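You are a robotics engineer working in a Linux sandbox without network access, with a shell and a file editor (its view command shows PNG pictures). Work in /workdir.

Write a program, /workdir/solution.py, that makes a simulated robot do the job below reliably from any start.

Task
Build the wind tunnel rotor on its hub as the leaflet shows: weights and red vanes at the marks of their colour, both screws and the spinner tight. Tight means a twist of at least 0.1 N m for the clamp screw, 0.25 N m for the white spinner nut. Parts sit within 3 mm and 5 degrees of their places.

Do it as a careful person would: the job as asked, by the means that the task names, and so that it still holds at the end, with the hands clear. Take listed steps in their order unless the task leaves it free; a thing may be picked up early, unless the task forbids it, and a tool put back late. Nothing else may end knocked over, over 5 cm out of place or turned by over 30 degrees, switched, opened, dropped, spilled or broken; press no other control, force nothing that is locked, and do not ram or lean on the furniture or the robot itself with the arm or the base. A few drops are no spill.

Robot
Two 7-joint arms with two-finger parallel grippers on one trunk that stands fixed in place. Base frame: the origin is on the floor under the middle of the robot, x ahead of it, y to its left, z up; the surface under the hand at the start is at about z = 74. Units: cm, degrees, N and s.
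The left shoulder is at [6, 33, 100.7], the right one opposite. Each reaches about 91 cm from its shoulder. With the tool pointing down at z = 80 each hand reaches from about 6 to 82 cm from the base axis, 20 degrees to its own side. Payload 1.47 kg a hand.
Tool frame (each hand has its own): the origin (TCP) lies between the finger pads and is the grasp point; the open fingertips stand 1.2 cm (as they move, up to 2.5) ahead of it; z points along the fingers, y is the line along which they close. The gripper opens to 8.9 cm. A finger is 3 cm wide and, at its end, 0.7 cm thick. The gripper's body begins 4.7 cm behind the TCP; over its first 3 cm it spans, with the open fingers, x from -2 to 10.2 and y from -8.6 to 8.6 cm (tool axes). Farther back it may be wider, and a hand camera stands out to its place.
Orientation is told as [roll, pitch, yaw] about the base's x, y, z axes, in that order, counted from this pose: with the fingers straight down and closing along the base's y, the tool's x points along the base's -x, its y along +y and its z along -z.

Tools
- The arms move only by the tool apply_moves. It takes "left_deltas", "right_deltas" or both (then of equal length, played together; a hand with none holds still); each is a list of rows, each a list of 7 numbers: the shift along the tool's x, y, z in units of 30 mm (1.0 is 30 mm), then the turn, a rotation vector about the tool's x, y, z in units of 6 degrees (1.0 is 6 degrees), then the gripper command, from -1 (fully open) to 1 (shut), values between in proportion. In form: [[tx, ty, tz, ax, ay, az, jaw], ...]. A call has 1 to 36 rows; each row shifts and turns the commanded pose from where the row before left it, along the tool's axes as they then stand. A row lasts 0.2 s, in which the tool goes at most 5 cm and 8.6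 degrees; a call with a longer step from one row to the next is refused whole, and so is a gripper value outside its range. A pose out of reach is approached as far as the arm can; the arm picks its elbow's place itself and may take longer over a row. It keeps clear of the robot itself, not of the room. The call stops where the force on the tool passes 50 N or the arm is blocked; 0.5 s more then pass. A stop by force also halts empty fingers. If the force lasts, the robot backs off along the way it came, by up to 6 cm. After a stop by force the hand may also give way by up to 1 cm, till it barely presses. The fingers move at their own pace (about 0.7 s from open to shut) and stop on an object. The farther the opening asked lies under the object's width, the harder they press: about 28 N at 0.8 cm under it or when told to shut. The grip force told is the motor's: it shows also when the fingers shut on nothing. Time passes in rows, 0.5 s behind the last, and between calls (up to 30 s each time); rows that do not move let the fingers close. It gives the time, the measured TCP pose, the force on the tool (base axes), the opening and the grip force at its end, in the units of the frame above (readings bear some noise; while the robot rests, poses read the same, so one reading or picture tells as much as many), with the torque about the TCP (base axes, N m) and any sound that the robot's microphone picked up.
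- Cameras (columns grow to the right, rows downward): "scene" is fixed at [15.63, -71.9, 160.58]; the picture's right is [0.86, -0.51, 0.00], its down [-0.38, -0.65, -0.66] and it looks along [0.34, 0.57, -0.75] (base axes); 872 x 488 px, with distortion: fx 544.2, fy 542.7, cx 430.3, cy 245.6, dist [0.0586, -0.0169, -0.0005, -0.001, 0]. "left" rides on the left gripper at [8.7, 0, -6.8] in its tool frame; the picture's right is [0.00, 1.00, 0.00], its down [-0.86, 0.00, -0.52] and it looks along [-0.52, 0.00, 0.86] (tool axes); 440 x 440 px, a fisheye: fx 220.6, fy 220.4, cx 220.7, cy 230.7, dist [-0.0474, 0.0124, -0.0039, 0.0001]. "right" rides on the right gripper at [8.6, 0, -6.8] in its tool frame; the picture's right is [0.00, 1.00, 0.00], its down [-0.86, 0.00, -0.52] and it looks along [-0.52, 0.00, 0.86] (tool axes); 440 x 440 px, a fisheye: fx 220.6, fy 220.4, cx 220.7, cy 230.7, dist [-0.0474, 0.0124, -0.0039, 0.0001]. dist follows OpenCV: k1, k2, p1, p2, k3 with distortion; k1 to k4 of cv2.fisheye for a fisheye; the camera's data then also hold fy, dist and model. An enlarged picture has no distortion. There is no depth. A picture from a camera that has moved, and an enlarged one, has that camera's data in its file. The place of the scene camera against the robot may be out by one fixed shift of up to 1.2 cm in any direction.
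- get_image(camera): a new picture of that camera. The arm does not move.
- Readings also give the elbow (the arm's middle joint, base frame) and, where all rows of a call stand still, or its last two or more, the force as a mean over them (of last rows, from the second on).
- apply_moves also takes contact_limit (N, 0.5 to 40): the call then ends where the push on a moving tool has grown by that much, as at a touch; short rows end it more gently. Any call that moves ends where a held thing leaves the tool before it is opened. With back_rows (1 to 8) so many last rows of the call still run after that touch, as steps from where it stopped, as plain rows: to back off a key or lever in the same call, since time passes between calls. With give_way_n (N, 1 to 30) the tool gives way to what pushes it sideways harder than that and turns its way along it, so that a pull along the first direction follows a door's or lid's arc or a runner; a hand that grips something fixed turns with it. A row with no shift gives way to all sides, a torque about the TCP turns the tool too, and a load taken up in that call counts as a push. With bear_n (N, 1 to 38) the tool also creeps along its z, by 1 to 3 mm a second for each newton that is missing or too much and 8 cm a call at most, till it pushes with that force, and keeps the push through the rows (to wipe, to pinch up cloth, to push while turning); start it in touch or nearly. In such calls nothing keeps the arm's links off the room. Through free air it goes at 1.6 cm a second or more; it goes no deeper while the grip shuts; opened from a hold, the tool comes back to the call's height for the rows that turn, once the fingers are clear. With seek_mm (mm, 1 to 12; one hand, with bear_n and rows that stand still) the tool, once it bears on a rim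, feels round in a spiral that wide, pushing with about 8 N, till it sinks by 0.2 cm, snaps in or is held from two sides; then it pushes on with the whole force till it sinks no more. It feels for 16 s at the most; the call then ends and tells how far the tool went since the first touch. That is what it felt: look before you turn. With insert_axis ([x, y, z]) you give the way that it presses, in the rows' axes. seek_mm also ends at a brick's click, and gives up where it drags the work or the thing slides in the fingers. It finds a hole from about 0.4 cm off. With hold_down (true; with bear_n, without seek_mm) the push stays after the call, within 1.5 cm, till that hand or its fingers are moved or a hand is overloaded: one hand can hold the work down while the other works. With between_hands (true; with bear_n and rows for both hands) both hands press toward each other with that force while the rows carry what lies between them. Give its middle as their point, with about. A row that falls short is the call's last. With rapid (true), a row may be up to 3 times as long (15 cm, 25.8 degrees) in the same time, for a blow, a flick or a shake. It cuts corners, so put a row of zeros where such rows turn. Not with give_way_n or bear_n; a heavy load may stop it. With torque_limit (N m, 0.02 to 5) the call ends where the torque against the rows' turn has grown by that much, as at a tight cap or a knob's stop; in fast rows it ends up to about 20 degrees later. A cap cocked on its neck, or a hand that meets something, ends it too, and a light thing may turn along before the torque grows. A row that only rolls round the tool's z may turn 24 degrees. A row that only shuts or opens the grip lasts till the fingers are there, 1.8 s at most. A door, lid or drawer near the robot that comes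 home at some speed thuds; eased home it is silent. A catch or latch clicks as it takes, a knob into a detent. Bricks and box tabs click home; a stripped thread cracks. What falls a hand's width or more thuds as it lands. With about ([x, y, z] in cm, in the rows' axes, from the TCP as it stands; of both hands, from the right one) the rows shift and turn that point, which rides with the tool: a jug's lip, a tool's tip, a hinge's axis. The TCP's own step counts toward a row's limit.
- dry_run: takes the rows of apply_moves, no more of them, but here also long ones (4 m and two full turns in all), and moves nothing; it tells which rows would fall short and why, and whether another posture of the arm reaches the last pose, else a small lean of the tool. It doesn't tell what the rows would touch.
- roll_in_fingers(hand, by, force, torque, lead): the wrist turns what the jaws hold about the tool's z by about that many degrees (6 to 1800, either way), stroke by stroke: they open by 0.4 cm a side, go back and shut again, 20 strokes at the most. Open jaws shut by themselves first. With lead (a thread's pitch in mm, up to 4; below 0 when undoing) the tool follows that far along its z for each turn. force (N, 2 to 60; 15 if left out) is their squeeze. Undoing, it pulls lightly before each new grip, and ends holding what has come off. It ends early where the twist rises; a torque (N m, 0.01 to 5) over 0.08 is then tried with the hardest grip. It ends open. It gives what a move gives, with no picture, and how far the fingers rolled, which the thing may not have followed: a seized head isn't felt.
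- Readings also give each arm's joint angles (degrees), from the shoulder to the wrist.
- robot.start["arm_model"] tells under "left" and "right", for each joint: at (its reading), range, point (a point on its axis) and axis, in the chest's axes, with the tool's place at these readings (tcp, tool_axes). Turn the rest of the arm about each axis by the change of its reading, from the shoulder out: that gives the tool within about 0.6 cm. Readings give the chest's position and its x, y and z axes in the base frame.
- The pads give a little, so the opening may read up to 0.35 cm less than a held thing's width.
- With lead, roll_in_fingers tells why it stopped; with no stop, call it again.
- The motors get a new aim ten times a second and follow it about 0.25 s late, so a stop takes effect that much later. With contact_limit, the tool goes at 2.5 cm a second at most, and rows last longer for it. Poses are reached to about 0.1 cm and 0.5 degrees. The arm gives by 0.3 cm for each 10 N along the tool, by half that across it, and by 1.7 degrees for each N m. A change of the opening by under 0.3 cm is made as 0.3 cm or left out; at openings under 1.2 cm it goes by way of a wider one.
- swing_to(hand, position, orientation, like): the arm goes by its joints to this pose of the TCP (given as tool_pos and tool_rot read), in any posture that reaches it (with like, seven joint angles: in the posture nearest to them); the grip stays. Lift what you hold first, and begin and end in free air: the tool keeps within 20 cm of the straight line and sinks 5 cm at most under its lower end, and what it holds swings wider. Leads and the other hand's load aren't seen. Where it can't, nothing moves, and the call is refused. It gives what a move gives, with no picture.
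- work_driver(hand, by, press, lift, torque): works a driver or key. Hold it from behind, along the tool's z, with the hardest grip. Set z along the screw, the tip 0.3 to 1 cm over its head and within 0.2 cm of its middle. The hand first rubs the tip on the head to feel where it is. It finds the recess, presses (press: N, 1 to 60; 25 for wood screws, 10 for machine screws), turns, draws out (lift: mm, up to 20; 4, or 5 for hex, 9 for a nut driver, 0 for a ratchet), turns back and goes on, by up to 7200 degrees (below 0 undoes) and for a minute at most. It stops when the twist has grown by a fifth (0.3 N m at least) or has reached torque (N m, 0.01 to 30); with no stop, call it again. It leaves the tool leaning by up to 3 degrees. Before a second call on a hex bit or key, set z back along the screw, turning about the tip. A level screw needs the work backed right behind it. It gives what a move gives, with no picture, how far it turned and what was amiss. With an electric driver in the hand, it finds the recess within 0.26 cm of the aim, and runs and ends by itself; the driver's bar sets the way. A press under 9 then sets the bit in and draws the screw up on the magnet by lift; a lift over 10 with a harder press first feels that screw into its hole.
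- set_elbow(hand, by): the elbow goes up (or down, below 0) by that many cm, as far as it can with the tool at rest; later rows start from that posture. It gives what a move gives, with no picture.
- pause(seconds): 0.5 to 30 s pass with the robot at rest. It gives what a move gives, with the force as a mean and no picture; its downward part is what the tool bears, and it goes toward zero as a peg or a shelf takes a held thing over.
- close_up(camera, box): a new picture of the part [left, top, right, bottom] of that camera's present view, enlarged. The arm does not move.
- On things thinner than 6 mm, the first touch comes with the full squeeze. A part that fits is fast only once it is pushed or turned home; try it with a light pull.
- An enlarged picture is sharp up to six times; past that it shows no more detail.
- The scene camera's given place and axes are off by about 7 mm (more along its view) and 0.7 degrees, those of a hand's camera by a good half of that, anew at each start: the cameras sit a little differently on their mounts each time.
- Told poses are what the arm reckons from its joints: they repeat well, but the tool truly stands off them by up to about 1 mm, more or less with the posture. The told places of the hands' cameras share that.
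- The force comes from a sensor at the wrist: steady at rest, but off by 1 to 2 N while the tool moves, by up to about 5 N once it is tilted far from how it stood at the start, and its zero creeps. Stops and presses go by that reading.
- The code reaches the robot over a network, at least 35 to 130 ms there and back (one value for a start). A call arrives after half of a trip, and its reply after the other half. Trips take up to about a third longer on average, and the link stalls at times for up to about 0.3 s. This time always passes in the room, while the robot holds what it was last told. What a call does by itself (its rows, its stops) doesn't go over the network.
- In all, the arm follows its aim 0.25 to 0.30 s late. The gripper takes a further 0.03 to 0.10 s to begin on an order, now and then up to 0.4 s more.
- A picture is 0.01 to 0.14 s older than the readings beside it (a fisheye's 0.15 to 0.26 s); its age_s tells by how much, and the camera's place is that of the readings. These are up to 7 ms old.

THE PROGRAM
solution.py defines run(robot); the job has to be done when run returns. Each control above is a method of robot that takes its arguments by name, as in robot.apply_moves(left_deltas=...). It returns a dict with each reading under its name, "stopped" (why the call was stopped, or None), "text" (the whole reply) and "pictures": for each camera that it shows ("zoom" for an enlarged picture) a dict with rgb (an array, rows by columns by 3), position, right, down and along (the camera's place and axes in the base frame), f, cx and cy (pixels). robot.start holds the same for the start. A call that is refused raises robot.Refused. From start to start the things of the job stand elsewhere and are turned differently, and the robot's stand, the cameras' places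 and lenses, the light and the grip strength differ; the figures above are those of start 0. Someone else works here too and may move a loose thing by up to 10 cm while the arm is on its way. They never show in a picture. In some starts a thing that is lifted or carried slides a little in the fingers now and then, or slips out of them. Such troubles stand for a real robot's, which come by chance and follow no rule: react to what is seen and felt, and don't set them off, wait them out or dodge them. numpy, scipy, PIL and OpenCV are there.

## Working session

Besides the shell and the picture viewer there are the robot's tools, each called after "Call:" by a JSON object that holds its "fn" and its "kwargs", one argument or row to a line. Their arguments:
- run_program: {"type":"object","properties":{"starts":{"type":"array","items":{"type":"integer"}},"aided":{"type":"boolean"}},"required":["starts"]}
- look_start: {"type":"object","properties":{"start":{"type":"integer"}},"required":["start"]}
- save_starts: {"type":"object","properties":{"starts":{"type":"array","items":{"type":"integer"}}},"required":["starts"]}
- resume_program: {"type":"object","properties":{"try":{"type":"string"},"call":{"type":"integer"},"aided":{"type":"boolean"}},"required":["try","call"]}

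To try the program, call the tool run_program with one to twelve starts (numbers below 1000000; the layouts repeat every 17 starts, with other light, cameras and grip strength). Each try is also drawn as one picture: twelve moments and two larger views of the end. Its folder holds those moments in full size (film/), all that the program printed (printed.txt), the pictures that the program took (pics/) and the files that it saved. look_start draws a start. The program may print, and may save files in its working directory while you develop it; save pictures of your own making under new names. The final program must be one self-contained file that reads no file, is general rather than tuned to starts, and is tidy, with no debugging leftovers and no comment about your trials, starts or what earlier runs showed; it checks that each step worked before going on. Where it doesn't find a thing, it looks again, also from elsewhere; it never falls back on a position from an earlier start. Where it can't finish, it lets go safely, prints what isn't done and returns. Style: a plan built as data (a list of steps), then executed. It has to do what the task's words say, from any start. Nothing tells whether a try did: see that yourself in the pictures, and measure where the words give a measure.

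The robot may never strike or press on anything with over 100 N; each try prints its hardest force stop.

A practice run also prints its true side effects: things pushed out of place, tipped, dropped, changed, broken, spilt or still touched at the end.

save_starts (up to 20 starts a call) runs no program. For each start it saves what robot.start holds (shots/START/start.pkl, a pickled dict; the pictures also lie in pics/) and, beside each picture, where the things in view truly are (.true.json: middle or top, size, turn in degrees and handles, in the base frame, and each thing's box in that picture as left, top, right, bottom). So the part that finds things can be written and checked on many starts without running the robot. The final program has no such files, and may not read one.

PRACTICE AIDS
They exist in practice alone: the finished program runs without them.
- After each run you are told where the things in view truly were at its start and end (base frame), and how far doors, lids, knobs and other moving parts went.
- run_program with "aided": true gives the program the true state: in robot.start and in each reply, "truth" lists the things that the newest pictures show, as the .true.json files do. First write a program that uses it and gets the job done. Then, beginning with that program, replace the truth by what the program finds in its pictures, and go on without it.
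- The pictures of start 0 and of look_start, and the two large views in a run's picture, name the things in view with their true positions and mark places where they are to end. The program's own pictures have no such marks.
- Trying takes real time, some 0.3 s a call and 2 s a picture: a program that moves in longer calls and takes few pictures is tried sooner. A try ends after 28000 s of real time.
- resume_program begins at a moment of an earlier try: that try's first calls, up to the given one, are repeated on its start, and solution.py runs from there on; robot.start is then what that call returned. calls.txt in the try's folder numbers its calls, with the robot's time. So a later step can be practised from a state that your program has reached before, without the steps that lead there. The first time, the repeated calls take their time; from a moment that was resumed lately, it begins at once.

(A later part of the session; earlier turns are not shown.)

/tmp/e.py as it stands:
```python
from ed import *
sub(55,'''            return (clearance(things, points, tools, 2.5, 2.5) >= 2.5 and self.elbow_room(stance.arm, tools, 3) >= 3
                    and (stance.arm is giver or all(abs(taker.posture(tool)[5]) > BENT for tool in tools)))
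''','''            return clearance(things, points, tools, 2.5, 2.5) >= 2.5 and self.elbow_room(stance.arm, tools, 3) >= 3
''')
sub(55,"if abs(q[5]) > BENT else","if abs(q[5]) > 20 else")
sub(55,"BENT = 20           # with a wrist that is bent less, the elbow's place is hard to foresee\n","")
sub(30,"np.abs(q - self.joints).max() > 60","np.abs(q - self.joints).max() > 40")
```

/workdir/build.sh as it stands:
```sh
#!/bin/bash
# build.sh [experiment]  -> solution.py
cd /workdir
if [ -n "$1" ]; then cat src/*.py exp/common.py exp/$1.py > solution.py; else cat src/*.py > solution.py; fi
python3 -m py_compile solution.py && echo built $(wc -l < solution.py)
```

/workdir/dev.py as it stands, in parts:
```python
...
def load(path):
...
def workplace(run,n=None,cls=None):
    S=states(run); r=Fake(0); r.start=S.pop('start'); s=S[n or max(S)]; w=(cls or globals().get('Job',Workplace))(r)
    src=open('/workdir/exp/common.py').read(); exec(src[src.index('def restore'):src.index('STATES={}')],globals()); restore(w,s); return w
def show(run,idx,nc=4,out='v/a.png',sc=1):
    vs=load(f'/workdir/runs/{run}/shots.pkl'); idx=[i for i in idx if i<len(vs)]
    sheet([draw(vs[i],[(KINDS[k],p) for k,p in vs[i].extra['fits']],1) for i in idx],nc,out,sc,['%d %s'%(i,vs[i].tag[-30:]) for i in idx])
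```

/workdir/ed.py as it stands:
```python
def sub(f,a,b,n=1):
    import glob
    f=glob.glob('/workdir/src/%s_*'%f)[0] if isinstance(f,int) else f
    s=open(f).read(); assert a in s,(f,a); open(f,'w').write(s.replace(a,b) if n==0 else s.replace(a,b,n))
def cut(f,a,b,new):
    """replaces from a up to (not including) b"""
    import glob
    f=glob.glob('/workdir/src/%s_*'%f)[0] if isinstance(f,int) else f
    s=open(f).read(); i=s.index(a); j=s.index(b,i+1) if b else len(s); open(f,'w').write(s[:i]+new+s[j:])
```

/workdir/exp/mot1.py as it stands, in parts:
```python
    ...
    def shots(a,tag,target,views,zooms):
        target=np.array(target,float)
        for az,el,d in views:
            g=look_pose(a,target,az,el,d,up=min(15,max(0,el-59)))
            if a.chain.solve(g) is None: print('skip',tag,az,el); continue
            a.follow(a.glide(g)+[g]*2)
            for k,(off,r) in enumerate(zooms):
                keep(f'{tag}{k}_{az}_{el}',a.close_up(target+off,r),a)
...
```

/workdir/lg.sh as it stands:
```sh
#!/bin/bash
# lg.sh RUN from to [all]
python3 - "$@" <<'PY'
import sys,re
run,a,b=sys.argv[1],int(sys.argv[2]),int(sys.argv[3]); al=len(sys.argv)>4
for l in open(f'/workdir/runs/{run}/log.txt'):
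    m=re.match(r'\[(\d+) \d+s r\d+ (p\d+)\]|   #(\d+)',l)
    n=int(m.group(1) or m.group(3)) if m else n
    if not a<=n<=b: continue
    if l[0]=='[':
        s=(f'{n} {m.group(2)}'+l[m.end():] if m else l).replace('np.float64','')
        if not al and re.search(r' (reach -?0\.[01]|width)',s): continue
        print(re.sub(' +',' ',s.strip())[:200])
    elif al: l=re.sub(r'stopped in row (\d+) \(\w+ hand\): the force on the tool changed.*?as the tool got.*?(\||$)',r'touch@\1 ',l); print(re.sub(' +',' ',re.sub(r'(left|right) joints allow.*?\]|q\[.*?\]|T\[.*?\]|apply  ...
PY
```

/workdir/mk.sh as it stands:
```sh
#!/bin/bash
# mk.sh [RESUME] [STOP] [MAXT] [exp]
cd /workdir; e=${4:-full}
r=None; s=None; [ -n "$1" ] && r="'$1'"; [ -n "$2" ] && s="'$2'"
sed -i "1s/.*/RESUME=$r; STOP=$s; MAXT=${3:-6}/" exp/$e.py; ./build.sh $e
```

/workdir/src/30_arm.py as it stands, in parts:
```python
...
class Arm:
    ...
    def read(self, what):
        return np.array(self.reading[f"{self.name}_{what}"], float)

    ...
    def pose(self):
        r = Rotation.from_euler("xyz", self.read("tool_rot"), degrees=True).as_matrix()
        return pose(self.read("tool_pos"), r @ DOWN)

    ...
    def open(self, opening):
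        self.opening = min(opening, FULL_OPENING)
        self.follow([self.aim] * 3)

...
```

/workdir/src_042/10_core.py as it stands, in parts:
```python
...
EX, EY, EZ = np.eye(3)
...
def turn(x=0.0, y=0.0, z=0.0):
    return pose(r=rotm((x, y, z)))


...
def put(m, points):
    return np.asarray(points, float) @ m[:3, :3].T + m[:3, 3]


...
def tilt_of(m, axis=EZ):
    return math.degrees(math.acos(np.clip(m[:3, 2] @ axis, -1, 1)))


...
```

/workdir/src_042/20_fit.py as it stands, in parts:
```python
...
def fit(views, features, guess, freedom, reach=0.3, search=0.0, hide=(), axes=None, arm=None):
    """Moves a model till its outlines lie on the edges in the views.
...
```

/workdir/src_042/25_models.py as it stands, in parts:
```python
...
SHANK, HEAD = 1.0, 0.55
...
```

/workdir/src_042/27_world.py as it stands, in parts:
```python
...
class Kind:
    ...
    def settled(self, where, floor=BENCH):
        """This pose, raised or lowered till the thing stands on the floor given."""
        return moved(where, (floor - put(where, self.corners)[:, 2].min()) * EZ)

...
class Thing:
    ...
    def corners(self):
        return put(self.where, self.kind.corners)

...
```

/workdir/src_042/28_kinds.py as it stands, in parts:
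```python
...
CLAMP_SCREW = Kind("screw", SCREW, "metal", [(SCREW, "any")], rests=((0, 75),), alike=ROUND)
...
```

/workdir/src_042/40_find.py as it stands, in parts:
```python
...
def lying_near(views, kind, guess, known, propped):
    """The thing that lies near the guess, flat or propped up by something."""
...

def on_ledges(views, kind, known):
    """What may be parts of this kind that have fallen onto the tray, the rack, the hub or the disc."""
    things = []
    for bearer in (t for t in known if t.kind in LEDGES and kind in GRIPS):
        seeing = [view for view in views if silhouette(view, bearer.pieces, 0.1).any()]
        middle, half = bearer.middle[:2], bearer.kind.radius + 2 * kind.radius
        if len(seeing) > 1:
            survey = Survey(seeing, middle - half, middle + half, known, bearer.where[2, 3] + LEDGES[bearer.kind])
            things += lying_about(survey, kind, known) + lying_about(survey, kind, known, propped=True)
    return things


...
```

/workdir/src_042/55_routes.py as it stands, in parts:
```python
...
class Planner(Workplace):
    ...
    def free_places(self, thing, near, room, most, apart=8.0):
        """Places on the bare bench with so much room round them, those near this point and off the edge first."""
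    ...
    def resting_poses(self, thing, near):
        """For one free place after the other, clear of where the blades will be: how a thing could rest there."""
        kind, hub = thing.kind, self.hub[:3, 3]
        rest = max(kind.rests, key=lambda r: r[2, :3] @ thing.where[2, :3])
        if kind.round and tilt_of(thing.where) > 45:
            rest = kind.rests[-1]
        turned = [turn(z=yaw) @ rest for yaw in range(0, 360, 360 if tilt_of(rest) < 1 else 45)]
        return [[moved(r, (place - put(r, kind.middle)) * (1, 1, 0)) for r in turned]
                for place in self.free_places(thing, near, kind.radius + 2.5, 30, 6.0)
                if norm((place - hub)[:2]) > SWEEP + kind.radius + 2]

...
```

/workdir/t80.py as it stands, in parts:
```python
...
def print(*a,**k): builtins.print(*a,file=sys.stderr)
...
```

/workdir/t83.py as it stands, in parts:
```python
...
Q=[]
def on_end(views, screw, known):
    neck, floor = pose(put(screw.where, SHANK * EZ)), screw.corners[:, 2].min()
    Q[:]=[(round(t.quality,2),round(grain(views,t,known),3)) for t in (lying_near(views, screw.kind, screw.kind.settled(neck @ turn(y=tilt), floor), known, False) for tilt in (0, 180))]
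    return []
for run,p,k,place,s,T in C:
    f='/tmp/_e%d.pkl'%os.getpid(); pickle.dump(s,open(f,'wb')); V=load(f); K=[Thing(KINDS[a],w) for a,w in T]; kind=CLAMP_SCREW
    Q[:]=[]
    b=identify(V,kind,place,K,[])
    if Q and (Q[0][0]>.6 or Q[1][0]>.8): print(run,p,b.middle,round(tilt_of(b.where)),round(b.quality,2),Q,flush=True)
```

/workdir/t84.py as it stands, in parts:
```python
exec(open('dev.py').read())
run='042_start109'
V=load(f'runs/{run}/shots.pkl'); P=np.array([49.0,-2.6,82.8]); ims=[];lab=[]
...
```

View /workdir/v/a.png

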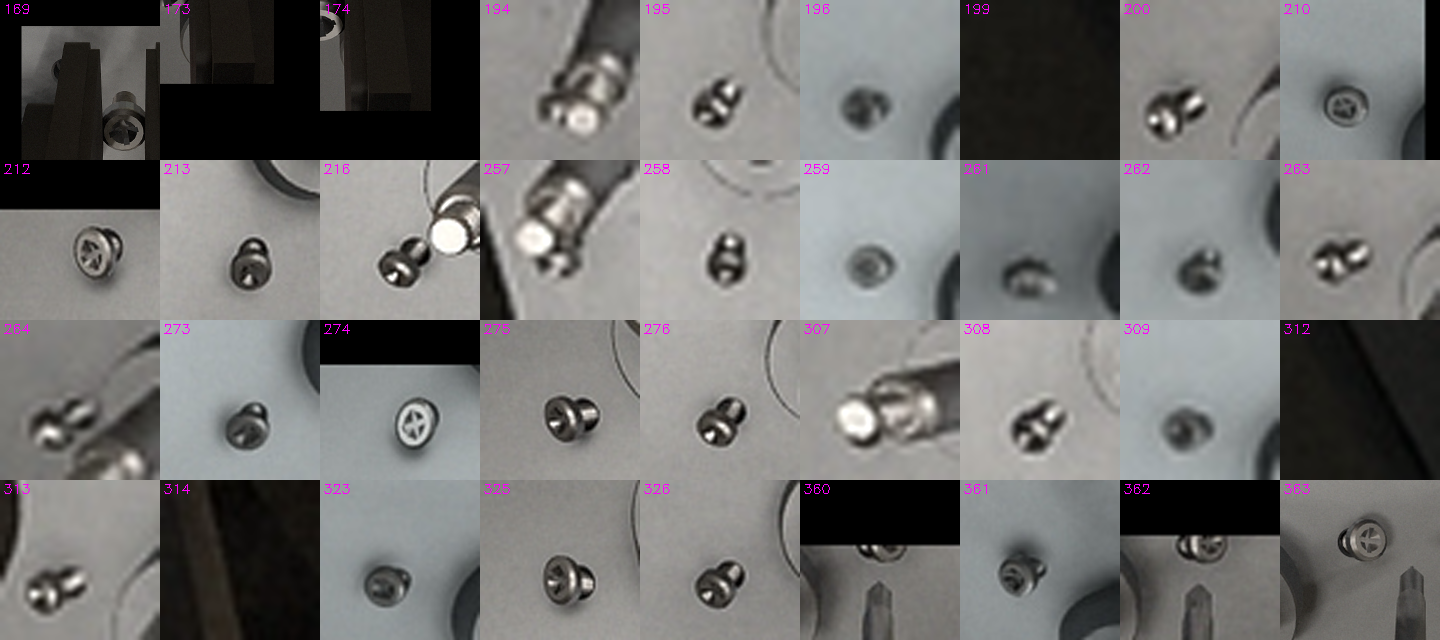

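```bash
cd /workdir && export OMP_NUM_THREADS=1 && cat > t85.py <<'E'
exec(open('dev.py').read())
run='042_start109'
V=load(f'runs/{run}/shots.pkl'); w=workplace(run,795)
seat=[t.where for t in w.things if t.kind is CLAMP_SCREW and t.fitted][0]
print(seat[:3,3])
for idx in ([210,212,213,216],[273,274,275,276],[323,325,326],[361,363]):
    vs=[V[i] for i in idx]
    wh,sh=fit(vs,CLAMP_SCREW.features,seat,(.3,.3,.3,15,15,0),0.3,0.6)
    print(idx,wh[:3,3]-seat[:3,3],put(wh,(0,0,1.3))-put(seat,(0,0,1.3)),tilt_of(wh),sh)
v=V[363]; print(v.eye-seat[:3,3],v.pose[:3,0],v.pose[:3,1])
E
python3 t85.py; ./lg.sh 042_start109 1585 1595 a | cut -c1-150; grep -i -A12 "screw" runs/042_start109/printed.txt | tail -3
```

```text
[48.554 -2.813 81.844]
[210, 212, 213, 216] [-0.026  0.165 -0.182] [ 0.02   0.235 -0.185] 3.6650016279062037 0.6410256410256411
[273, 274, 275, 276] [-0.082  0.107 -0.025] [-0.089  0.272 -0.036] 7.2946828754282045 0.7439024390243902
[323, 325, 326] [-0.224  0.212  0.027] [-0.089  0.207  0.02 ] 5.978596858768518 0.7413793103448276
[361, 363] [-0.067  0.156  0.007] [-0.152  0.496 -0.041] 15.657787542610118 0.9038461538461539
[-7.786  4.06  28.085] [ 0.247  0.969 -0.002] [ 0.825 -0.21   0.525]
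1585 p361 load [0.13 0.14 0.07] 0.00 0.93
 #1586 l 16 p[58.9 9.73 109.93] r[0.0 -29.9 -129.9] F[0.9 0.7 0.2] w8.87 g0.2 | stops so far: 1 the hardest at 50 N
 #1587 l 1 p[58.9 9.73 109.93] r[0.0 -29.9 -129.9] F[0.7 0.4 0.3] w8.87 g0.0 | stops so far: 1 the hardest at 50 N
 #1589 l 16 p[32.99 45.05 113.92] r[0.2 0.0 -159.8] F[0.3 0.7 0.2] w8.87 g0.0 | stops so far: 1 the hardest at 50 N
1590 p363 load2 [0.2 0.15 0.06] 0.32 0.65 1
 #1591 r 2 p[49.04 -1.31 103.16] r[-0.3 -0.4 -14.4] F[-0.3 0.2 -2.4] w4.21 g27.8 | stops so far: 1 the hardest at 50 N
 #1592 r 19 contact_limit: 3 p[49.05 -1.31 101.17] r[-0.3 -0.4 -14.4] F[-0.2 0.3 -1.7] w4.21 g28.3 touch@13 stops so far: 1 the hardest at 50 N | touc
1592 p363 stands out -0.00
 #1593 r 3 p[49.02 -1.34 102.9] r[0.3 -0.2 -13.9] F[-0.4 0.4 -2.6] w4.21 g28.2 | stops so far: 1 the hardest at 50 N
1594 p364 aim [ 0.18 -0.14] [0.01 0.01] 0.32
1594 p364 TROUBLE tighten screw 1 the screw is not to be made out in its hole
 #1595 r 5 contact_limit: 25 p[49.03 -1.36 104.41] r[0.3 -0.2 -13.9] F[-0.4 0.5 -2.7] w4.21 g27.5 | stops so far: 1 the hardest at 50 N
1595 p364 route driver [48.99 -1.16 96.64] [('right', 4.2, 0.3)]
tighten screw 1: the screw is not to be made out in its hole
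stop
real 2576 cpu 266
```

```bash
cd /workdir && PYTHONPATH=. python3 - <<'E'
from ed import *
cut(40,"def on_end(","def on_ledges",'''def on_end(views, screw, known):
    """The same screw standing on its tip or on its head, if one of these rare poses fits well enough."""
    neck, floor = pose(put(screw.where, SHANK * EZ)), screw.corners[:, 2].min()
    things = (lying_near(views, screw.kind, screw.kind.settled(neck @ turn(y=tilt), floor), known, False)
              for tilt in (0, 180))
    return [thing for thing, least in zip(things, (0.74, 0.87)) if thing.quality > least]


''')
sub(55,"self.free_places(thing, near, kind.radius + 2.5, 30, 6.0)","self.free_places(thing, near, max(kind.radius, 2) + 2.5, 30, 6.0)")
E
export OMP_NUM_THREADS=1; cat mm.sh; ./mm.sh 2 5 6 7 2>&1 | tail -30
```

```text
#!/bin/bash
# runs the mock on two cores
printf '%s\n' "$@" | OMP_NUM_THREADS=1 OPENBLAS_NUM_THREADS=1 xargs -P2 -n1 python3 mock.py 2>&1 | cut -c1-200 | awk "!s[\$0]++" | head -60
5 ok 47s calls 378 rows 4420 swings 13 aside 1 forearm 2.0 high [ 6. 13.]
2 ok 56s calls 396 rows 4623 swings 14 aside 1 forearm 5.0 high [ 7. 14.]
6 ok 53s calls 381 rows 4449 swings 21 aside 0 forearm 0.3 high [ 7. 13.] 
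    black vane 6: no clear way -0.07 x1
7 ok 66s calls 441 rows 5155 swings 22 aside 3 forearm 3.1 high [ 7. 14.] 
    black vane 6: the right forearm has no room on the way to the black vane x1
```

```bash
cd /workdir && rm -rf src_043 && cp -r src src_043 && ./mk.sh "" "" 14
```

```text
built 2620
```

Call:
{"fn": "run_program", "kwargs": {
  "starts": [113,114,115,117,119,121,122,123,124,125,126,127]
}}

```text
start 113: the program ran to its end; ended at 3240 s after 1602 calls; force stops 0; side effects: rig vanes tipped; picture: runs/043_start113/film.png
truly, at the start (base frame, cm): brass balance weight middle [30.1, 22.7, 75.4], turned 53.0 degrees; brass balance weight middle [35.1, 22.8, 76.0], turned -96.0 degrees; blue balance weight middle [35.5, 26.9, 76.0], turned -96.0 degrees; blue balance weight middle [35.4, 12.1, 75.4], turned -84.0 degrees; steel dowel pin middle [48.6, 43.1, 76.2], turned -174.0 degrees; steel dowel pin middle [39.7, 26.5, 76.8], turned -96.0 degrees; black rotor vane middle [39.8, -33.0, 76.6], turned -98.0 degrees; black rotor vane middle [52.3, -34.7, 76.6], turned -98.0 degrees; red gauge vane middle [31.5, -31.9, 76.6], turned -98.0 degrees; black rotor vane middle [44.0, -33.6, 76.6], turned -98.0 degrees; black rotor vane middle [67.7, -18.9, 75.1], turned 51.0 degrees; black rotor vane middle [35.7, -32.5, 76.6], turned -98.0 degrees; red gauge vane middle [49.2, -21.7, 75.1], turned -155.0 degrees; black rotor vane middle [27.3, -31.3, 76.6], turned -98.0 degrees; rotor clamp disc middle [71.8, 31.5, 75.0], turned -176.0 degrees; yellow power ring middle [51.8, 13.8, 74.9], turned -39.0 degrees
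truly, at the end (base frame, cm): brass balance weight middle [49.2, -8.8, 80.4], turned 23.0 degrees; brass balance weight middle [44.1, -8.2, 80.4], turned -16.0 degrees; blue balance weight middle [44.7, -3.2, 80.4], turned -102.0 degrees; blue balance weight middle [49.7, -3.7, 80.4], turned -82.0 degrees; steel dowel pin middle [43.3, -5.6, 81.2], turned -123.0 degrees; steel dowel pin middle [50.5, -6.3, 81.2], turned -146.0 degrees; black rotor vane middle [44.4, -17.3, 82.9], turned 131.0 degrees; black rotor vane middle [57.6, -23.4, 79.9], turned 62.0 degrees; red gauge vane middle [36.3, -9.0, 80.6], turned -165.0 degrees; black rotor vane middle [50.2, -19.4, 79.9], turned 62.0 degrees; black rotor vane middle [52.2, 3.8, 80.6], turned 62.0 degrees; black rotor vane middle [42.8, -15.5, 79.9], turned 62.0 degrees; red gauge vane middle [57.5, -2.7, 80.6], turned 17.0 degrees; black rotor vane middle [35.2, -12.0, 80.0], turned -68.0 degrees; rotor clamp disc middle [71.8, 31.5, 75.0], turned -176.0 degrees; yellow power ring middle [51.8, 13.8, 74.9], turned -39.0 degrees
fit dowel pin 2: the fingers closed to 0.0 cm, which is not the dowel pin's width
fit black vane 2: the black vane slipped out of the right hand
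fit black vane 2: the black vane slipped out of the right hand
fit black vane 2: the black vane is not where it was
fit black vane 2: no black vane is to be seen
fit black vane 2: no black vane is to be seen
stop
real 2462 cpu 538

start 114: the program ran to its end; ended at 1781 s after 690 calls; force stops 0; side effects: none; picture: runs/043_start114/film.png
truly, at the start (base frame, cm): brass balance weight middle [59.5, 21.7, 75.4], turned 122.0 degrees; brass balance weight middle [46.4, -8.3, 75.4], turned 15.0 degrees; blue balance weight middle [40.7, 11.9, 75.4], turned -152.0 degrees; blue balance weight middle [40.4, -0.8, 75.4], turned -53.0 degrees; steel dowel pin middle [58.8, 1.1, 76.2], turned -43.0 degrees; steel dowel pin middle [52.0, 9.3, 76.8], turned 172.0 degrees; black rotor vane middle [42.6, -55.8, 76.6], turned -93.0 degrees; black rotor vane middle [55.2, -56.5, 76.6], turned -93.0 degrees; red gauge vane middle [34.2, -55.4, 76.6], turned -93.0 degrees; black rotor vane middle [35.1, -37.0, 75.1], turned 142.0 degrees; black rotor vane middle [65.3, -63.0, 75.1], turned -108.0 degrees; black rotor vane middle [38.4, -55.6, 76.6], turned -93.0 degrees; red gauge vane middle [51.0, -56.3, 76.6], turned -93.0 degrees; black rotor vane middle [30.0, -55.1, 76.6], turned -93.0 degrees; rotor clamp disc middle [69.4, -12.3, 75.0], turned 1.0 degrees; yellow power ring middle [39.6, -16.5, 74.9], turned -175.0 degrees
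truly, at the end (base frame, cm): blue balance weight middle [50.0, -24.8, 80.4], turned 177.0 degrees; steel dowel pin middle [55.5, -28.6, 81.2], turned 179.0 degrees; steel dowel pin middle [48.5, -27.1, 81.2], turned 132.0 degrees; black rotor vane middle [49.9, -16.9, 80.6], turned 101.0 degrees; black rotor vane middle [45.8, -37.0, 80.5], turned -124.0 degrees; red gauge vane middle [41.1, -29.9, 80.6], turned -169.0 degrees; black rotor vane middle [58.3, -18.7, 80.5], turned 55.0 degrees; black rotor vane middle [54.1, -38.7, 80.5], turned -79.0 degrees; black rotor vane middle [42.9, -21.5, 80.5], turned 144.0 degrees; red gauge vane middle [63.0, -25.8, 80.5], turned 11.0 degrees; black rotor vane middle [61.2, -34.1, 80.5], turned -34.0 degrees; rotor clamp disc middle [52.0, -27.8, 83.0], turned 78.0 degrees; yellow power ring middle [52.1, -27.8, 85.0], turned 166.0 degrees; green radio ring middle [52.0, -27.8, 86.5], turned -57.0 degrees; clamp screw middle [51.3, -31.4, 82.1], turned -150.0 degrees; white spinner nut middle [52.0, -27.8, 90.0], turned 130.0 degrees
left []
real 1524 cpu 94

start 115: the program ran to its end; ended at 1255 s after 559 calls; force stops 0; side effects: rig vane4 is still touched; picture: runs/043_start115/film.png
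truly, at the start (base frame, cm): brass balance weight middle [40.1, 37.3, 75.4], turned -8.0 degrees; brass balance weight middle [39.0, 15.9, 76.0], turned -79.0 degrees; blue balance weight middle [33.0, 22.2, 75.4], turned 111.0 degrees; blue balance weight middle [34.6, 4.8, 75.4], turned -165.0 degrees; steel dowel pin middle [31.8, 28.0, 76.2], turned 165.0 degrees; steel dowel pin middle [42.3, 20.8, 76.8], turned -79.0 degrees; black rotor vane middle [59.2, -35.8, 76.6], turned -80.0 degrees; black rotor vane middle [71.6, -33.5, 76.6], turned -80.0 degrees; red gauge vane middle [50.9, -37.3, 76.6], turned -80.0 degrees; black rotor vane middle [63.3, -35.0, 76.6], turned -80.0 degrees; black rotor vane middle [89.7, -30.2, 75.1], turned 16.0 degrees; black rotor vane middle [55.0, -36.5, 76.6], turned -80.0 degrees; red gauge vane middle [75.0, -17.9, 75.1], turned -72.0 degrees; black rotor vane middle [49.6, -24.1, 75.1], turned -32.0 degrees; rotor clamp disc middle [63.2, 14.1, 75.0], turned 77.0 degrees; yellow power ring middle [51.7, 31.8, 74.9], turned -10.0 degrees
truly, at the end (base frame, cm): brass balance weight middle [59.4, -11.1, 80.4], turned -157.0 degrees; brass balance weight middle [54.4, -11.9, 80.4], turned 33.0 degrees; blue balance weight middle [53.5, -7.0, 80.4], turned 87.0 degrees; blue balance weight middle [58.5, -6.1, 80.4], turned -29.0 degrees; steel dowel pin middle [52.9, -9.7, 81.2], turned 122.0 degrees; steel dowel pin middle [60.0, -8.4, 81.2], turned 139.0 degrees; black rotor vane middle [50.4, 0.3, 80.6], turned 123.0 degrees; black rotor vane middle [62.5, -18.3, 80.6], turned -57.0 degrees; red gauge vane middle [47.1, -15.0, 80.6], turned -148.0 degrees; black rotor vane middle [54.1, -19.9, 80.6], turned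 -102.0 degrees; black rotor vane middle [35.8, -45.7, 109.2], turned -20.0 degrees; black rotor vane middle [45.6, -6.7, 80.6], turned 168.0 degrees; red gauge vane middle [65.8, -3.0, 80.6], turned 33.0 degrees; black rotor vane middle [58.8, 1.8, 80.6], turned 78.0 degrees; rotor clamp disc middle [61.9, 17.0, 75.1], turned 179.0 degrees; yellow power ring middle [51.7, 31.8, 74.9], turned -10.0 degrees
fit black vane 6: the fingers closed to 0.0 cm, which is not the black vane's width
free the hands: the place for the black vane is not free
free the hands: the place for the black vane is not free
free the hands: the place for the black vane is not free
free the hands: the place for the black vane is not free
left ['fit black vane 6', 'fit clamp disc 1']
real 1099 cpu 98

start 117: the program ran to its end; ended at 2098 s after 870 calls; force stops 0; side effects: none; picture: runs/043_start117/film.png
truly, at the start (base frame, cm): brass balance weight middle [39.4, 29.5, 75.4], turned 163.0 degrees; brass balance weight middle [45.0, 3.8, 75.4], turned 99.0 degrees; blue balance weight middle [40.6, 18.7, 76.0], turned -74.0 degrees; blue balance weight middle [42.9, 10.6, 76.0], turned -74.0 degrees; steel dowel pin middle [40.7, 33.2, 76.2], turned -12.0 degrees; steel dowel pin middle [44.6, 19.8, 76.8], turned -74.0 degrees; black rotor vane middle [49.1, -24.0, 75.1], turned 99.0 degrees; black rotor vane middle [70.0, -36.3, 76.6], turned -81.0 degrees; red gauge vane middle [49.3, -39.7, 76.6], turned -81.0 degrees; black rotor vane middle [71.2, -14.6, 75.1], turned 21.0 degrees; black rotor vane middle [76.8, -25.3, 75.1], turned 98.0 degrees; black rotor vane middle [53.4, -39.0, 76.6], turned -81.0 degrees; red gauge vane middle [65.9, -37.0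, 76.6], turned -81.0 degrees; black rotor vane middle [45.2, -40.4, 76.6], turned -81.0 degrees; rotor clamp disc middle [59.6, 16.9, 75.0], turned 89.0 degrees; yellow power ring middle [49.5, 32.2, 74.9], turned -68.0 degrees
truly, at the end (base frame, cm): brass balance weight middle [59.9, -10.2, 80.4], turned -152.0 degrees; brass balance weight middle [54.8, -10.8, 80.4], turned 113.0 degrees; blue balance weight middle [54.2, -5.8, 80.4], turned 165.0 degrees; blue balance weight middle [59.3, -5.2, 80.4], turned 44.0 degrees; steel dowel pin middle [53.5, -8.4, 81.2], turned 62.0 degrees; steel dowel pin middle [60.6, -7.6, 81.2], turned 151.0 degrees; black rotor vane middle [51.6, 1.6, 80.6], turned 120.0 degrees; black rotor vane middle [62.5, -17.7, 80.5], turned -61.0 degrees; red gauge vane middle [47.4, -13.5, 80.6], turned -151.0 degrees; black rotor vane middle [60.0, 2.7, 80.5], turned 75.0 degrees; black rotor vane middle [46.4, -5.0, 80.5], turned 165.0 degrees; black rotor vane middle [54.0, -18.7, 80.5], turned -106.0 degrees; red gauge vane middle [66.7, -2.6, 80.6], turned 30.0 degrees; black rotor vane middle [67.7, -11.0, 80.5], turned -16.0 degrees; rotor clamp disc middle [57.1, -8.1, 83.0], turned -83.0 degrees; yellow power ring middle [57.0, -8.0, 85.0], turned 146.0 degrees
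fit clamp disc 1: the clamp disc is not where it was
left []
real 1810 cpu 119

start 119: the program ran to its end; ended at 2100 s after 876 calls; force stops 0; side effects: none; picture: runs/043_start119/film.png
truly, at the start (base frame, cm): brass balance weight middle [32.3, 41.5, 75.4], turned -33.0 degrees; brass balance weight middle [36.3, 12.9, 76.0], turned -51.0 degrees; blue balance weight middle [37.5, 31.7, 75.4], turned 97.0 degrees; blue balance weight middle [38.9, 9.6, 76.0], turned -51.0 degrees; steel dowel pin middle [49.7, 24.6, 76.2], turned -67.0 degrees; steel dowel pin middle [36.9, 18.8, 76.8], turned -51.0 degrees; black rotor vane middle [58.2, -33.3, 76.6], turned -76.0 degrees; black rotor vane middle [70.4, -30.3, 76.6], turned -76.0 degrees; red gauge vane middle [43.5, -16.6, 75.1], turned 77.0 degrees; black rotor vane middle [62.2, -32.3, 76.6], turned -76.0 degrees; black rotor vane middle [74.5, -29.4, 76.6], turned -76.0 degrees; black rotor vane middle [54.1, -34.3, 76.6], turned -76.0 degrees; red gauge vane middle [67.1, -3.5, 75.1], turned 136.0 degrees; black rotor vane middle [45.5, -27.4, 75.1], turned 13.0 degrees; rotor clamp disc middle [61.4, 15.4, 75.0], turned 8.0 degrees; yellow power ring middle [47.4, 31.0, 74.9], turned 30.0 degrees
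truly, at the end (base frame, cm): brass balance weight middle [57.6, -8.1, 80.4], turned 34.0 degrees; brass balance weight middle [52.6, -9.4, 80.4], turned -39.0 degrees; blue balance weight middle [51.3, -4.3, 80.4], turned -8.0 degrees; blue balance weight middle [56.3, -3.1, 80.4], turned 82.0 degrees; steel dowel pin middle [57.9, -5.4, 81.2], turned 14.0 degrees; steel dowel pin middle [50.9, -7.1, 81.2], turned -82.0 degrees; black rotor vane middle [47.9, 2.7, 80.5], turned 127.0 degrees; black rotor vane middle [52.8, -17.2, 80.5], turned -98.0 degrees; red gauge vane middle [45.6, -12.9, 80.6], turned -143.0 degrees; black rotor vane middle [56.1, 4.7, 80.5], turned 82.0 degrees; black rotor vane middle [61.0, -15.1, 80.5], turned -53.0 degrees; black rotor vane middle [43.4, -4.6, 80.5], turned 171.0 degrees; red gauge vane middle [63.3, 0.4, 80.6], turned 37.0 degrees; black rotor vane middle [65.4, -7.8, 80.5], turned -8.0 degrees; rotor clamp disc middle [54.4, -6.2, 83.0], turned -76.0 degrees; yellow power ring middle [54.5, -6.2, 85.0], turned -9.0 degrees
left []
real 1800 cpu 111

start 121: the program ran to its end; ended at 1849 s after 728 calls; force stops 0; side effects: none; picture: runs/043_start121/film.png
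truly, at the start (base frame, cm): brass balance weight middle [46.3, 46.1, 75.4], turned -178.0 degrees; brass balance weight middle [35.4, 28.1, 75.4], turned 158.0 degrees; blue balance weight middle [31.8, 39.3, 75.4], turned -44.0 degrees; blue balance weight middle [53.6, 19.0, 75.4], turned 30.0 degrees; steel dowel pin middle [41.2, 47.3, 76.2], turned 42.0 degrees; steel dowel pin middle [42.0, 36.4, 76.8], turned -82.0 degrees; black rotor vane middle [62.0, -20.5, 76.6], turned -81.0 degrees; black rotor vane middle [74.4, -18.6, 76.6], turned -81.0 degrees; red gauge vane middle [53.7, -21.8, 76.6], turned -81.0 degrees; black rotor vane middle [50.8, -7.0, 75.1], turned 142.0 degrees; black rotor vane middle [76.2, -2.2, 75.1], turned 26.0 degrees; black rotor vane middle [57.8, -21.1, 76.6], turned -81.0 degrees; red gauge vane middle [70.3, -19.2, 76.6], turned -81.0 degrees; black rotor vane middle [49.5, -22.4, 76.6], turned -81.0 degrees; rotor clamp disc middle [66.3, 24.7, 75.0], turned -64.0 degrees; yellow power ring middle [64.6, 45.4, 74.9], turned -71.0 degrees
truly, at the end (base frame, cm): brass balance weight middle [59.7, 4.4, 80.4], turned -89.0 degrees; brass balance weight middle [54.7, 3.8, 80.4], turned -5.0 degrees; blue balance weight middle [54.0, 8.8, 80.4], turned 159.0 degrees; steel dowel pin middle [53.3, 6.1, 81.2], turned 119.0 degrees; steel dowel pin middle [60.4, 7.1, 81.2], turned 14.0 degrees; black rotor vane middle [54.2, -4.2, 80.5], turned -103.0 degrees; black rotor vane middle [62.5, -2.9, 80.5], turned -59.0 degrees; red gauge vane middle [47.3, 0.9, 80.6], turned -149.0 degrees; black rotor vane middle [59.6, 17.4, 80.5], turned 76.0 degrees; black rotor vane middle [51.2, 16.1, 80.6], turned 121.0 degrees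; black rotor vane middle [46.1, 9.3, 80.6], turned 166.0 degrees; red gauge vane middle [66.4, 12.2, 80.6], turned 30.0 degrees; black rotor vane middle [67.6, 3.9, 80.5], turned -14.0 degrees; rotor clamp disc middle [56.9, 6.6, 83.0], turned -83.0 degrees; yellow power ring middle [56.9, 6.6, 85.0], turned -102.0 degrees; green radio ring middle [56.9, 6.6, 86.5], turned 5.0 degrees
left []
real 1537 cpu 104

start 122: the program ran to its end; ended at 2240 s after 916 calls; force stops 0; side effects: none; picture: runs/043_start122/film.png
truly, at the start (base frame, cm): brass balance weight middle [27.9, 15.4, 75.4], turned -176.0 degrees; brass balance weight middle [31.5, 1.4, 75.4], turned -83.0 degrees; blue balance weight middle [32.6, 14.8, 76.0], turned -81.0 degrees; blue balance weight middle [36.9, -3.2, 75.4], turned 45.0 degrees; steel dowel pin middle [40.8, 24.7, 76.2], turned -157.0 degrees; steel dowel pin middle [36.8, 15.5, 76.8], turned -81.0 degrees; black rotor vane middle [52.2, -40.5, 76.6], turned -80.0 degrees; black rotor vane middle [65.4, -13.2, 75.1], turned 53.0 degrees; red gauge vane middle [38.5, -20.6, 75.1], turned 50.0 degrees; black rotor vane middle [56.3, -39.7, 76.6], turned -80.0 degrees; black rotor vane middle [68.7, -37.6, 76.6], turned -80.0 degrees; black rotor vane middle [48.0, -41.2, 76.6], turned -80.0 degrees; red gauge vane middle [60.5, -39.0, 76.6], turned -80.0 degrees; black rotor vane middle [38.1, -45.4, 74.8], turned -69.0 degrees; rotor clamp disc middle [54.4, 5.8, 75.0], turned 19.0 degrees; yellow power ring middle [47.6, 35.2, 74.9], turned -4.0 degrees
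truly, at the end (base frame, cm): brass balance weight middle [53.8, -18.0, 80.4], turned -26.0 degrees; brass balance weight middle [48.8, -18.7, 80.4], turned -49.0 degrees; blue balance weight middle [48.1, -13.7, 80.4], turned -105.0 degrees; blue balance weight middle [53.1, -12.9, 80.4], turned 78.0 degrees; steel dowel pin middle [47.4, -16.3, 81.2], turned 169.0 degrees; steel dowel pin middle [54.5, -15.4, 81.2], turned 134.0 degrees; black rotor vane middle [45.3, -6.3, 80.6], turned 121.0 degrees; black rotor vane middle [53.7, -5.0, 80.6], turned 76.0 degrees; red gauge vane middle [60.5, -10.1, 80.6], turned 31.0 degrees; black rotor vane middle [48.1, -26.6, 80.5], turned -105.0 degrees; black rotor vane middle [56.6, -25.4, 80.5], turned -59.0 degrees; black rotor vane middle [40.2, -13.0, 80.6], turned 166.0 degrees; red gauge vane middle [41.4, -21.5, 80.6], turned -149.0 degrees; black rotor vane middle [61.7, -18.6, 80.5], turned -15.0 degrees; rotor clamp disc middle [51.0, -15.9, 83.0], turned -83.0 degrees; yellow power ring middle [51.0, -15.8, 85.0], turned -168.0 degrees
left []
real 1867 cpu 171

start 123: the program ran to its end; ended at 1930 s after 764 calls; force stops 0; side effects: none; picture: runs/043_start123/film.png
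truly, at the start (base frame, cm): brass balance weight middle [42.4, 31.1, 75.4], turned -169.0 degrees; brass balance weight middle [39.8, 15.7, 76.0], turned -107.0 degrees; blue balance weight middle [33.4, 21.8, 75.4], turned 57.0 degrees; blue balance weight middle [31.9, 15.1, 75.4], turned -33.0 degrees; steel dowel pin middle [41.3, 37.6, 76.2], turned 6.0 degrees; steel dowel pin middle [33.2, 26.9, 76.2], turned 14.0 degrees; black rotor vane middle [44.7, -38.8, 76.6], turned -99.0 degrees; black rotor vane middle [67.2, -22.4, 75.1], turned -97.0 degrees; red gauge vane middle [36.4, -37.5, 76.6], turned -99.0 degrees; black rotor vane middle [50.7, -23.8, 75.1], turned 138.0 degrees; black rotor vane middle [61.3, -41.4, 76.6], turned -99.0 degrees; black rotor vane middle [40.5, -38.1, 76.6], turned -99.0 degrees; red gauge vane middle [53.0, -40.1, 76.6], turned -99.0 degrees; black rotor vane middle [34.6, -19.8, 75.1], turned 80.0 degrees; rotor clamp disc middle [63.7, 2.5, 75.0], turned 179.0 degrees; yellow power ring middle [50.7, 46.8, 74.9], turned 88.0 degrees
truly, at the end (base frame, cm): brass balance weight middle [52.1, -12.2, 80.4], turned -59.0 degrees; brass balance weight middle [47.0, -12.1, 80.4], turned -9.0 degrees; blue balance weight middle [47.1, -7.0, 80.4], turned -92.0 degrees; blue balance weight middle [52.2, -7.1, 80.4], turned 45.0 degrees; steel dowel pin middle [46.0, -9.5, 81.2], turned -48.0 degrees; steel dowel pin middle [53.2, -9.7, 81.2], turned -39.0 degrees; black rotor vane middle [45.0, -19.7, 80.5], turned -114.0 degrees; black rotor vane middle [45.6, 0.7, 80.6], turned 111.0 degrees; red gauge vane middle [39.2, -13.5, 80.6], turned -160.0 degrees; black rotor vane middle [54.1, 0.5, 80.5], turned 65.0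 degrees; black rotor vane middle [53.5, -20.0, 80.5], turned -69.0 degrees; black rotor vane middle [39.4, -5.1, 80.5], turned 156.0 degrees; red gauge vane middle [60.0, -5.7, 80.6], turned 21.0 degrees; black rotor vane middle [59.7, -14.1, 80.5], turned -24.0 degrees; rotor clamp disc middle [49.6, -9.7, 83.0], turned -92.0 degrees; yellow power ring middle [49.6, -9.7, 85.0], turned 133.0 degrees
fit red vane 1: the clamp disc is not where it was
left []
real 1586 cpu 133

start 124: the program ran to its end; ended at 1955 s after 810 calls; force stops 0; side effects: none; picture: runs/043_start124/film.png
truly, at the start (base frame, cm): brass balance weight middle [43.3, 22.0, 75.4], turned -14.0 degrees; brass balance weight middle [52.8, 15.1, 76.0], turned -60.0 degrees; blue balance weight middle [50.7, 18.7, 76.0], turned -60.0 degrees; blue balance weight middle [48.2, -1.3, 75.4], turned -54.0 degrees; steel dowel pin middle [52.2, 24.5, 76.8], turned -60.0 degrees; steel dowel pin middle [54.3, 20.9, 76.8], turned -60.0 degrees; black rotor vane middle [58.6, -39.7, 76.6], turned -90.0 degrees; black rotor vane middle [71.2, -39.5, 76.6], turned -90.0 degrees; red gauge vane middle [50.2, -39.7, 76.6], turned -90.0 degrees; black rotor vane middle [62.8, -39.6, 76.6], turned -90.0 degrees; black rotor vane middle [79.1, -37.4, 74.9], turned 87.0 degrees; black rotor vane middle [54.4, -39.7, 76.6], turned -90.0 degrees; red gauge vane middle [71.9, -27.6, 75.1], turned -163.0 degrees; black rotor vane middle [44.9, -44.5, 75.2], turned -91.0 degrees; rotor clamp disc middle [72.5, 5.5, 75.0], turned 77.0 degrees; yellow power ring middle [75.5, 21.6, 74.9], turned 35.0 degrees
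truly, at the end (base frame, cm): blue balance weight middle [63.0, -10.2, 80.4], turned 170.0 degrees; steel dowel pin middle [56.9, -12.9, 81.2], turned 8.0 degrees; steel dowel pin middle [64.0, -12.8, 81.2], turned -21.0 degrees; black rotor vane middle [56.1, -2.6, 80.5], turned 113.0 degrees; black rotor vane middle [56.3, -23.1, 80.5], turned -112.0 degrees; red gauge vane middle [50.2, -17.1, 80.5], turned -157.0 degrees; black rotor vane middle [64.6, -2.5, 80.5], turned 68.0 degrees; black rotor vane middle [64.8, -23.0, 80.5], turned -67.0 degrees; black rotor vane middle [50.1, -8.6, 80.5], turned 158.0 degrees; red gauge vane middle [70.7, -8.5, 80.5], turned 23.0 degrees; black rotor vane middle [70.7, -16.9, 80.6], turned -22.0 degrees; rotor clamp disc middle [60.5, -12.8, 83.0], turned -89.0 degrees; yellow power ring middle [60.4, -12.8, 85.0], turned 4.0 degrees; green radio ring middle [60.4, -12.9, 86.5], turned 4.0 degrees; clamp screw middle [60.5, -16.4, 82.1], turned -117.0 degrees; clamp screw middle [60.4, -9.2, 82.1], turned -92.0 degrees
fit screw 1: the screw slipped out of the right hand
left []
real 1649 cpu 112

start 125: the program ran to its end; ended at 1876 s after 740 calls; force stops 0; side effects: none; picture: runs/043_start125/film.png
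truly, at the start (base frame, cm): brass balance weight middle [46.0, 22.0, 75.4], turned -128.0 degrees; brass balance weight middle [53.8, 20.3, 76.0], turned -109.0 degrees; blue balance weight middle [45.0, 9.0, 75.4], turned 21.0 degrees; blue balance weight middle [43.7, 18.0, 75.4], turned -29.0 degrees; steel dowel pin middle [47.5, 17.0, 76.2], turned -40.0 degrees; steel dowel pin middle [59.1, 23.0, 76.8], turned -109.0 degrees; black rotor vane middle [56.3, -38.8, 76.6], turned -90.0 degrees; black rotor vane middle [68.9, -38.7, 76.6], turned -90.0 degrees; red gauge vane middle [47.9, -38.8, 76.6], turned -90.0 degrees; black rotor vane middle [61.6, -27.4, 75.1], turned -144.0 degrees; black rotor vane middle [82.5, -34.8, 75.1], turned -72.0 degrees; black rotor vane middle [52.1, -38.8, 76.6], turned -90.0 degrees; red gauge vane middle [64.7, -38.7, 76.6], turned -90.0 degrees; black rotor vane middle [48.0, -26.6, 75.1], turned -6.0 degrees; rotor clamp disc middle [73.4, 12.5, 75.0], turned -89.0 degrees; yellow power ring middle [74.1, 32.7, 74.9], turned 126.0 degrees
truly, at the end (base frame, cm): brass balance weight middle [62.8, -13.3, 80.4], turned 103.0 degrees; blue balance weight middle [62.9, -8.1, 80.4], turned 124.0 degrees; blue balance weight middle [57.8, -8.0, 80.4], turned -54.0 degrees; steel dowel pin middle [63.9, -10.7, 81.2], turned -79.0 degrees; steel dowel pin middle [56.7, -10.5, 81.2], turned -113.0 degrees; black rotor vane middle [50.2, -6.1, 80.6], turned 156.0 degrees; black rotor vane middle [64.3, -21.0, 80.5], turned -69.0 degrees; red gauge vane middle [49.9, -14.6, 80.5], turned -159.0 degrees; black rotor vane middle [64.8, -0.5, 80.6], turned 66.0 degrees; black rotor vane middle [70.4, -15.1, 80.6], turned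 -24.0 degrees; black rotor vane middle [55.8, -20.8, 80.5], turned -113.0 degrees; red gauge vane middle [70.7, -6.7, 80.5], turned 21.0 degrees; black rotor vane middle [56.3, -0.3, 80.5], turned 111.0 degrees; rotor clamp disc middle [60.3, -10.6, 83.0], turned -91.0 degrees; yellow power ring middle [60.3, -10.7, 85.0], turned 87.0 degrees; green radio ring middle [60.3, -10.7, 86.5], turned -108.0 degrees
fit black vane 6: the right forearm has no room on the way to the black vane
left []
real 1492 cpu 92

start 126: the program ran to its end; ended at 2121 s after 853 calls; force stops 0; side effects: none; picture: runs/043_start126/film.png
truly, at the start (base frame, cm): brass balance weight middle [33.0, 17.3, 75.4], turned -167.0 degrees; brass balance weight middle [29.8, 20.3, 75.4], turned 83.0 degrees; blue balance weight middle [33.8, 25.7, 75.4], turned -77.0 degrees; blue balance weight middle [32.3, 5.7, 75.4], turned -16.0 degrees; steel dowel pin middle [33.7, 22.3, 76.2], turned -159.0 degrees; steel dowel pin middle [44.7, 27.8, 76.8], turned -72.0 degrees; black rotor vane middle [58.6, -33.8, 76.6], turned -85.0 degrees; black rotor vane middle [71.5, -11.9, 75.1], turned -11.0 degrees; red gauge vane middle [38.4, -23.7, 75.1], turned 160.0 degrees; black rotor vane middle [62.8, -33.5, 76.6], turned -85.0 degrees; black rotor vane middle [80.2, -37.2, 75.1], turned -87.0 degrees; black rotor vane middle [54.4, -34.2, 76.6], turned -85.0 degrees; red gauge vane middle [67.0, -33.1, 76.6], turned -85.0 degrees; black rotor vane middle [44.6, -39.6, 75.2], turned -79.0 degrees; rotor clamp disc middle [61.1, 12.9, 75.0], turned -170.0 degrees; yellow power ring middle [65.3, 27.4, 74.9], turned -9.0 degrees
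truly, at the end (base frame, cm): brass balance weight middle [47.0, -9.2, 80.4], turned -73.0 degrees; brass balance weight middle [52.0, -8.4, 80.4], turned 56.0 degrees; blue balance weight middle [46.2, -4.2, 80.4], turned -39.0 degrees; blue balance weight middle [51.3, -3.5, 80.4], turned -1.0 degrees; steel dowel pin middle [52.6, -5.8, 81.2], turned 52.0 degrees; steel dowel pin middle [45.5, -6.8, 81.2], turned 1.0 degrees; black rotor vane middle [38.3, -3.6, 80.6], turned 166.0 degrees; black rotor vane middle [51.8, 4.4, 80.5], turned 76.0 degrees; red gauge vane middle [58.6, -0.6, 80.6], turned 31.0 degrees; black rotor vane middle [46.4, -17.1, 80.6], turned -103.0 degrees; black rotor vane middle [59.9, -9.0, 80.5], turned -14.0 degrees; black rotor vane middle [43.4, 3.2, 80.6], turned 121.0 degrees; red gauge vane middle [39.6, -12.0, 80.6], turned -149.0 degrees; black rotor vane middle [54.8, -15.8, 80.6], turned -59.0 degrees; rotor clamp disc middle [49.1, -6.3, 83.0], turned -83.0 degrees; yellow power ring middle [49.1, -6.4, 85.0], turned -40.0 degrees
fit clamp disc 1: the clamp disc is not where it was
fit screw 1: the screw slipped out of the right hand
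left []
real 1800 cpu 145

start 127: the program ran to its end; ended at 2078 s after 855 calls; force stops 0; side effects: none; picture: runs/043_start127/film.png
truly, at the start (base frame, cm): brass balance weight middle [44.1, 11.2, 75.4], turned -48.0 degrees; brass balance weight middle [55.9, -2.2, 76.0], turned -76.0 degrees; blue balance weight middle [38.5, -4.0, 75.4], turned 50.0 degrees; blue balance weight middle [40.9, -24.4, 75.4], turned 118.0 degrees; steel dowel pin middle [58.0, 6.9, 76.8], turned -76.0 degrees; steel dowel pin middle [59.0, 2.9, 76.8], turned -76.0 degrees; black rotor vane middle [43.9, -55.1, 76.6], turned -107.0 degrees; black rotor vane middle [56.0, -58.7, 76.6], turned -107.0 degrees; red gauge vane middle [35.2, -37.9, 75.1], turned 122.0 degrees; black rotor vane middle [47.9, -56.3, 76.6], turned -107.0 degrees; black rotor vane middle [60.4, -62.0, 76.3], turned 78.0 degrees; black rotor vane middle [39.9, -53.9, 76.6], turned -107.0 degrees; red gauge vane middle [53.2, -41.8, 75.1], turned 140.0 degrees; black rotor vane middle [31.8, -51.5, 76.6], turned -107.0 degrees; rotor clamp disc middle [82.4, 19.4, 75.0], turned -152.0 degrees; yellow power ring middle [59.4, -15.7, 74.9], turned 85.0 degrees
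truly, at the end (base frame, cm): brass balance weight middle [54.4, -30.1, 80.4], turned 173.0 degrees; brass balance weight middle [49.5, -29.0, 80.4], turned 24.0 degrees; blue balance weight middle [50.6, -24.0, 80.4], turned -75.0 degrees; blue balance weight middle [55.6, -25.2, 80.4], turned -8.0 degrees; steel dowel pin middle [49.0, -26.3, 81.2], turned 144.0 degrees; steel dowel pin middle [56.0, -27.9, 81.3], turned -110.0 degrees; black rotor vane middle [43.4, -20.8, 80.6], turned 146.0 degrees; black rotor vane middle [54.4, -38.1, 80.5], turned -80.0 degrees; red gauge vane middle [41.6, -29.0, 80.5], turned -170.0 degrees; black rotor vane middle [59.0, -18.1, 80.5], turned 55.0 degrees; black rotor vane middle [61.5, -33.6, 80.5], turned -36.0 degrees; black rotor vane middle [50.7, -16.2, 80.5], turned 100.0 degrees; red gauge vane middle [63.4, -25.3, 80.5], turned 10.0 degrees; black rotor vane middle [46.1, -36.2, 80.5], turned -125.0 degrees; rotor clamp disc middle [52.5, -27.1, 83.0], turned -102.0 degrees; yellow power ring middle [52.6, -27.2, 85.0], turned -62.0 degrees
fit yellow ring 1: the yellow ring is not where it was
left []
real 1745 cpu 129
```

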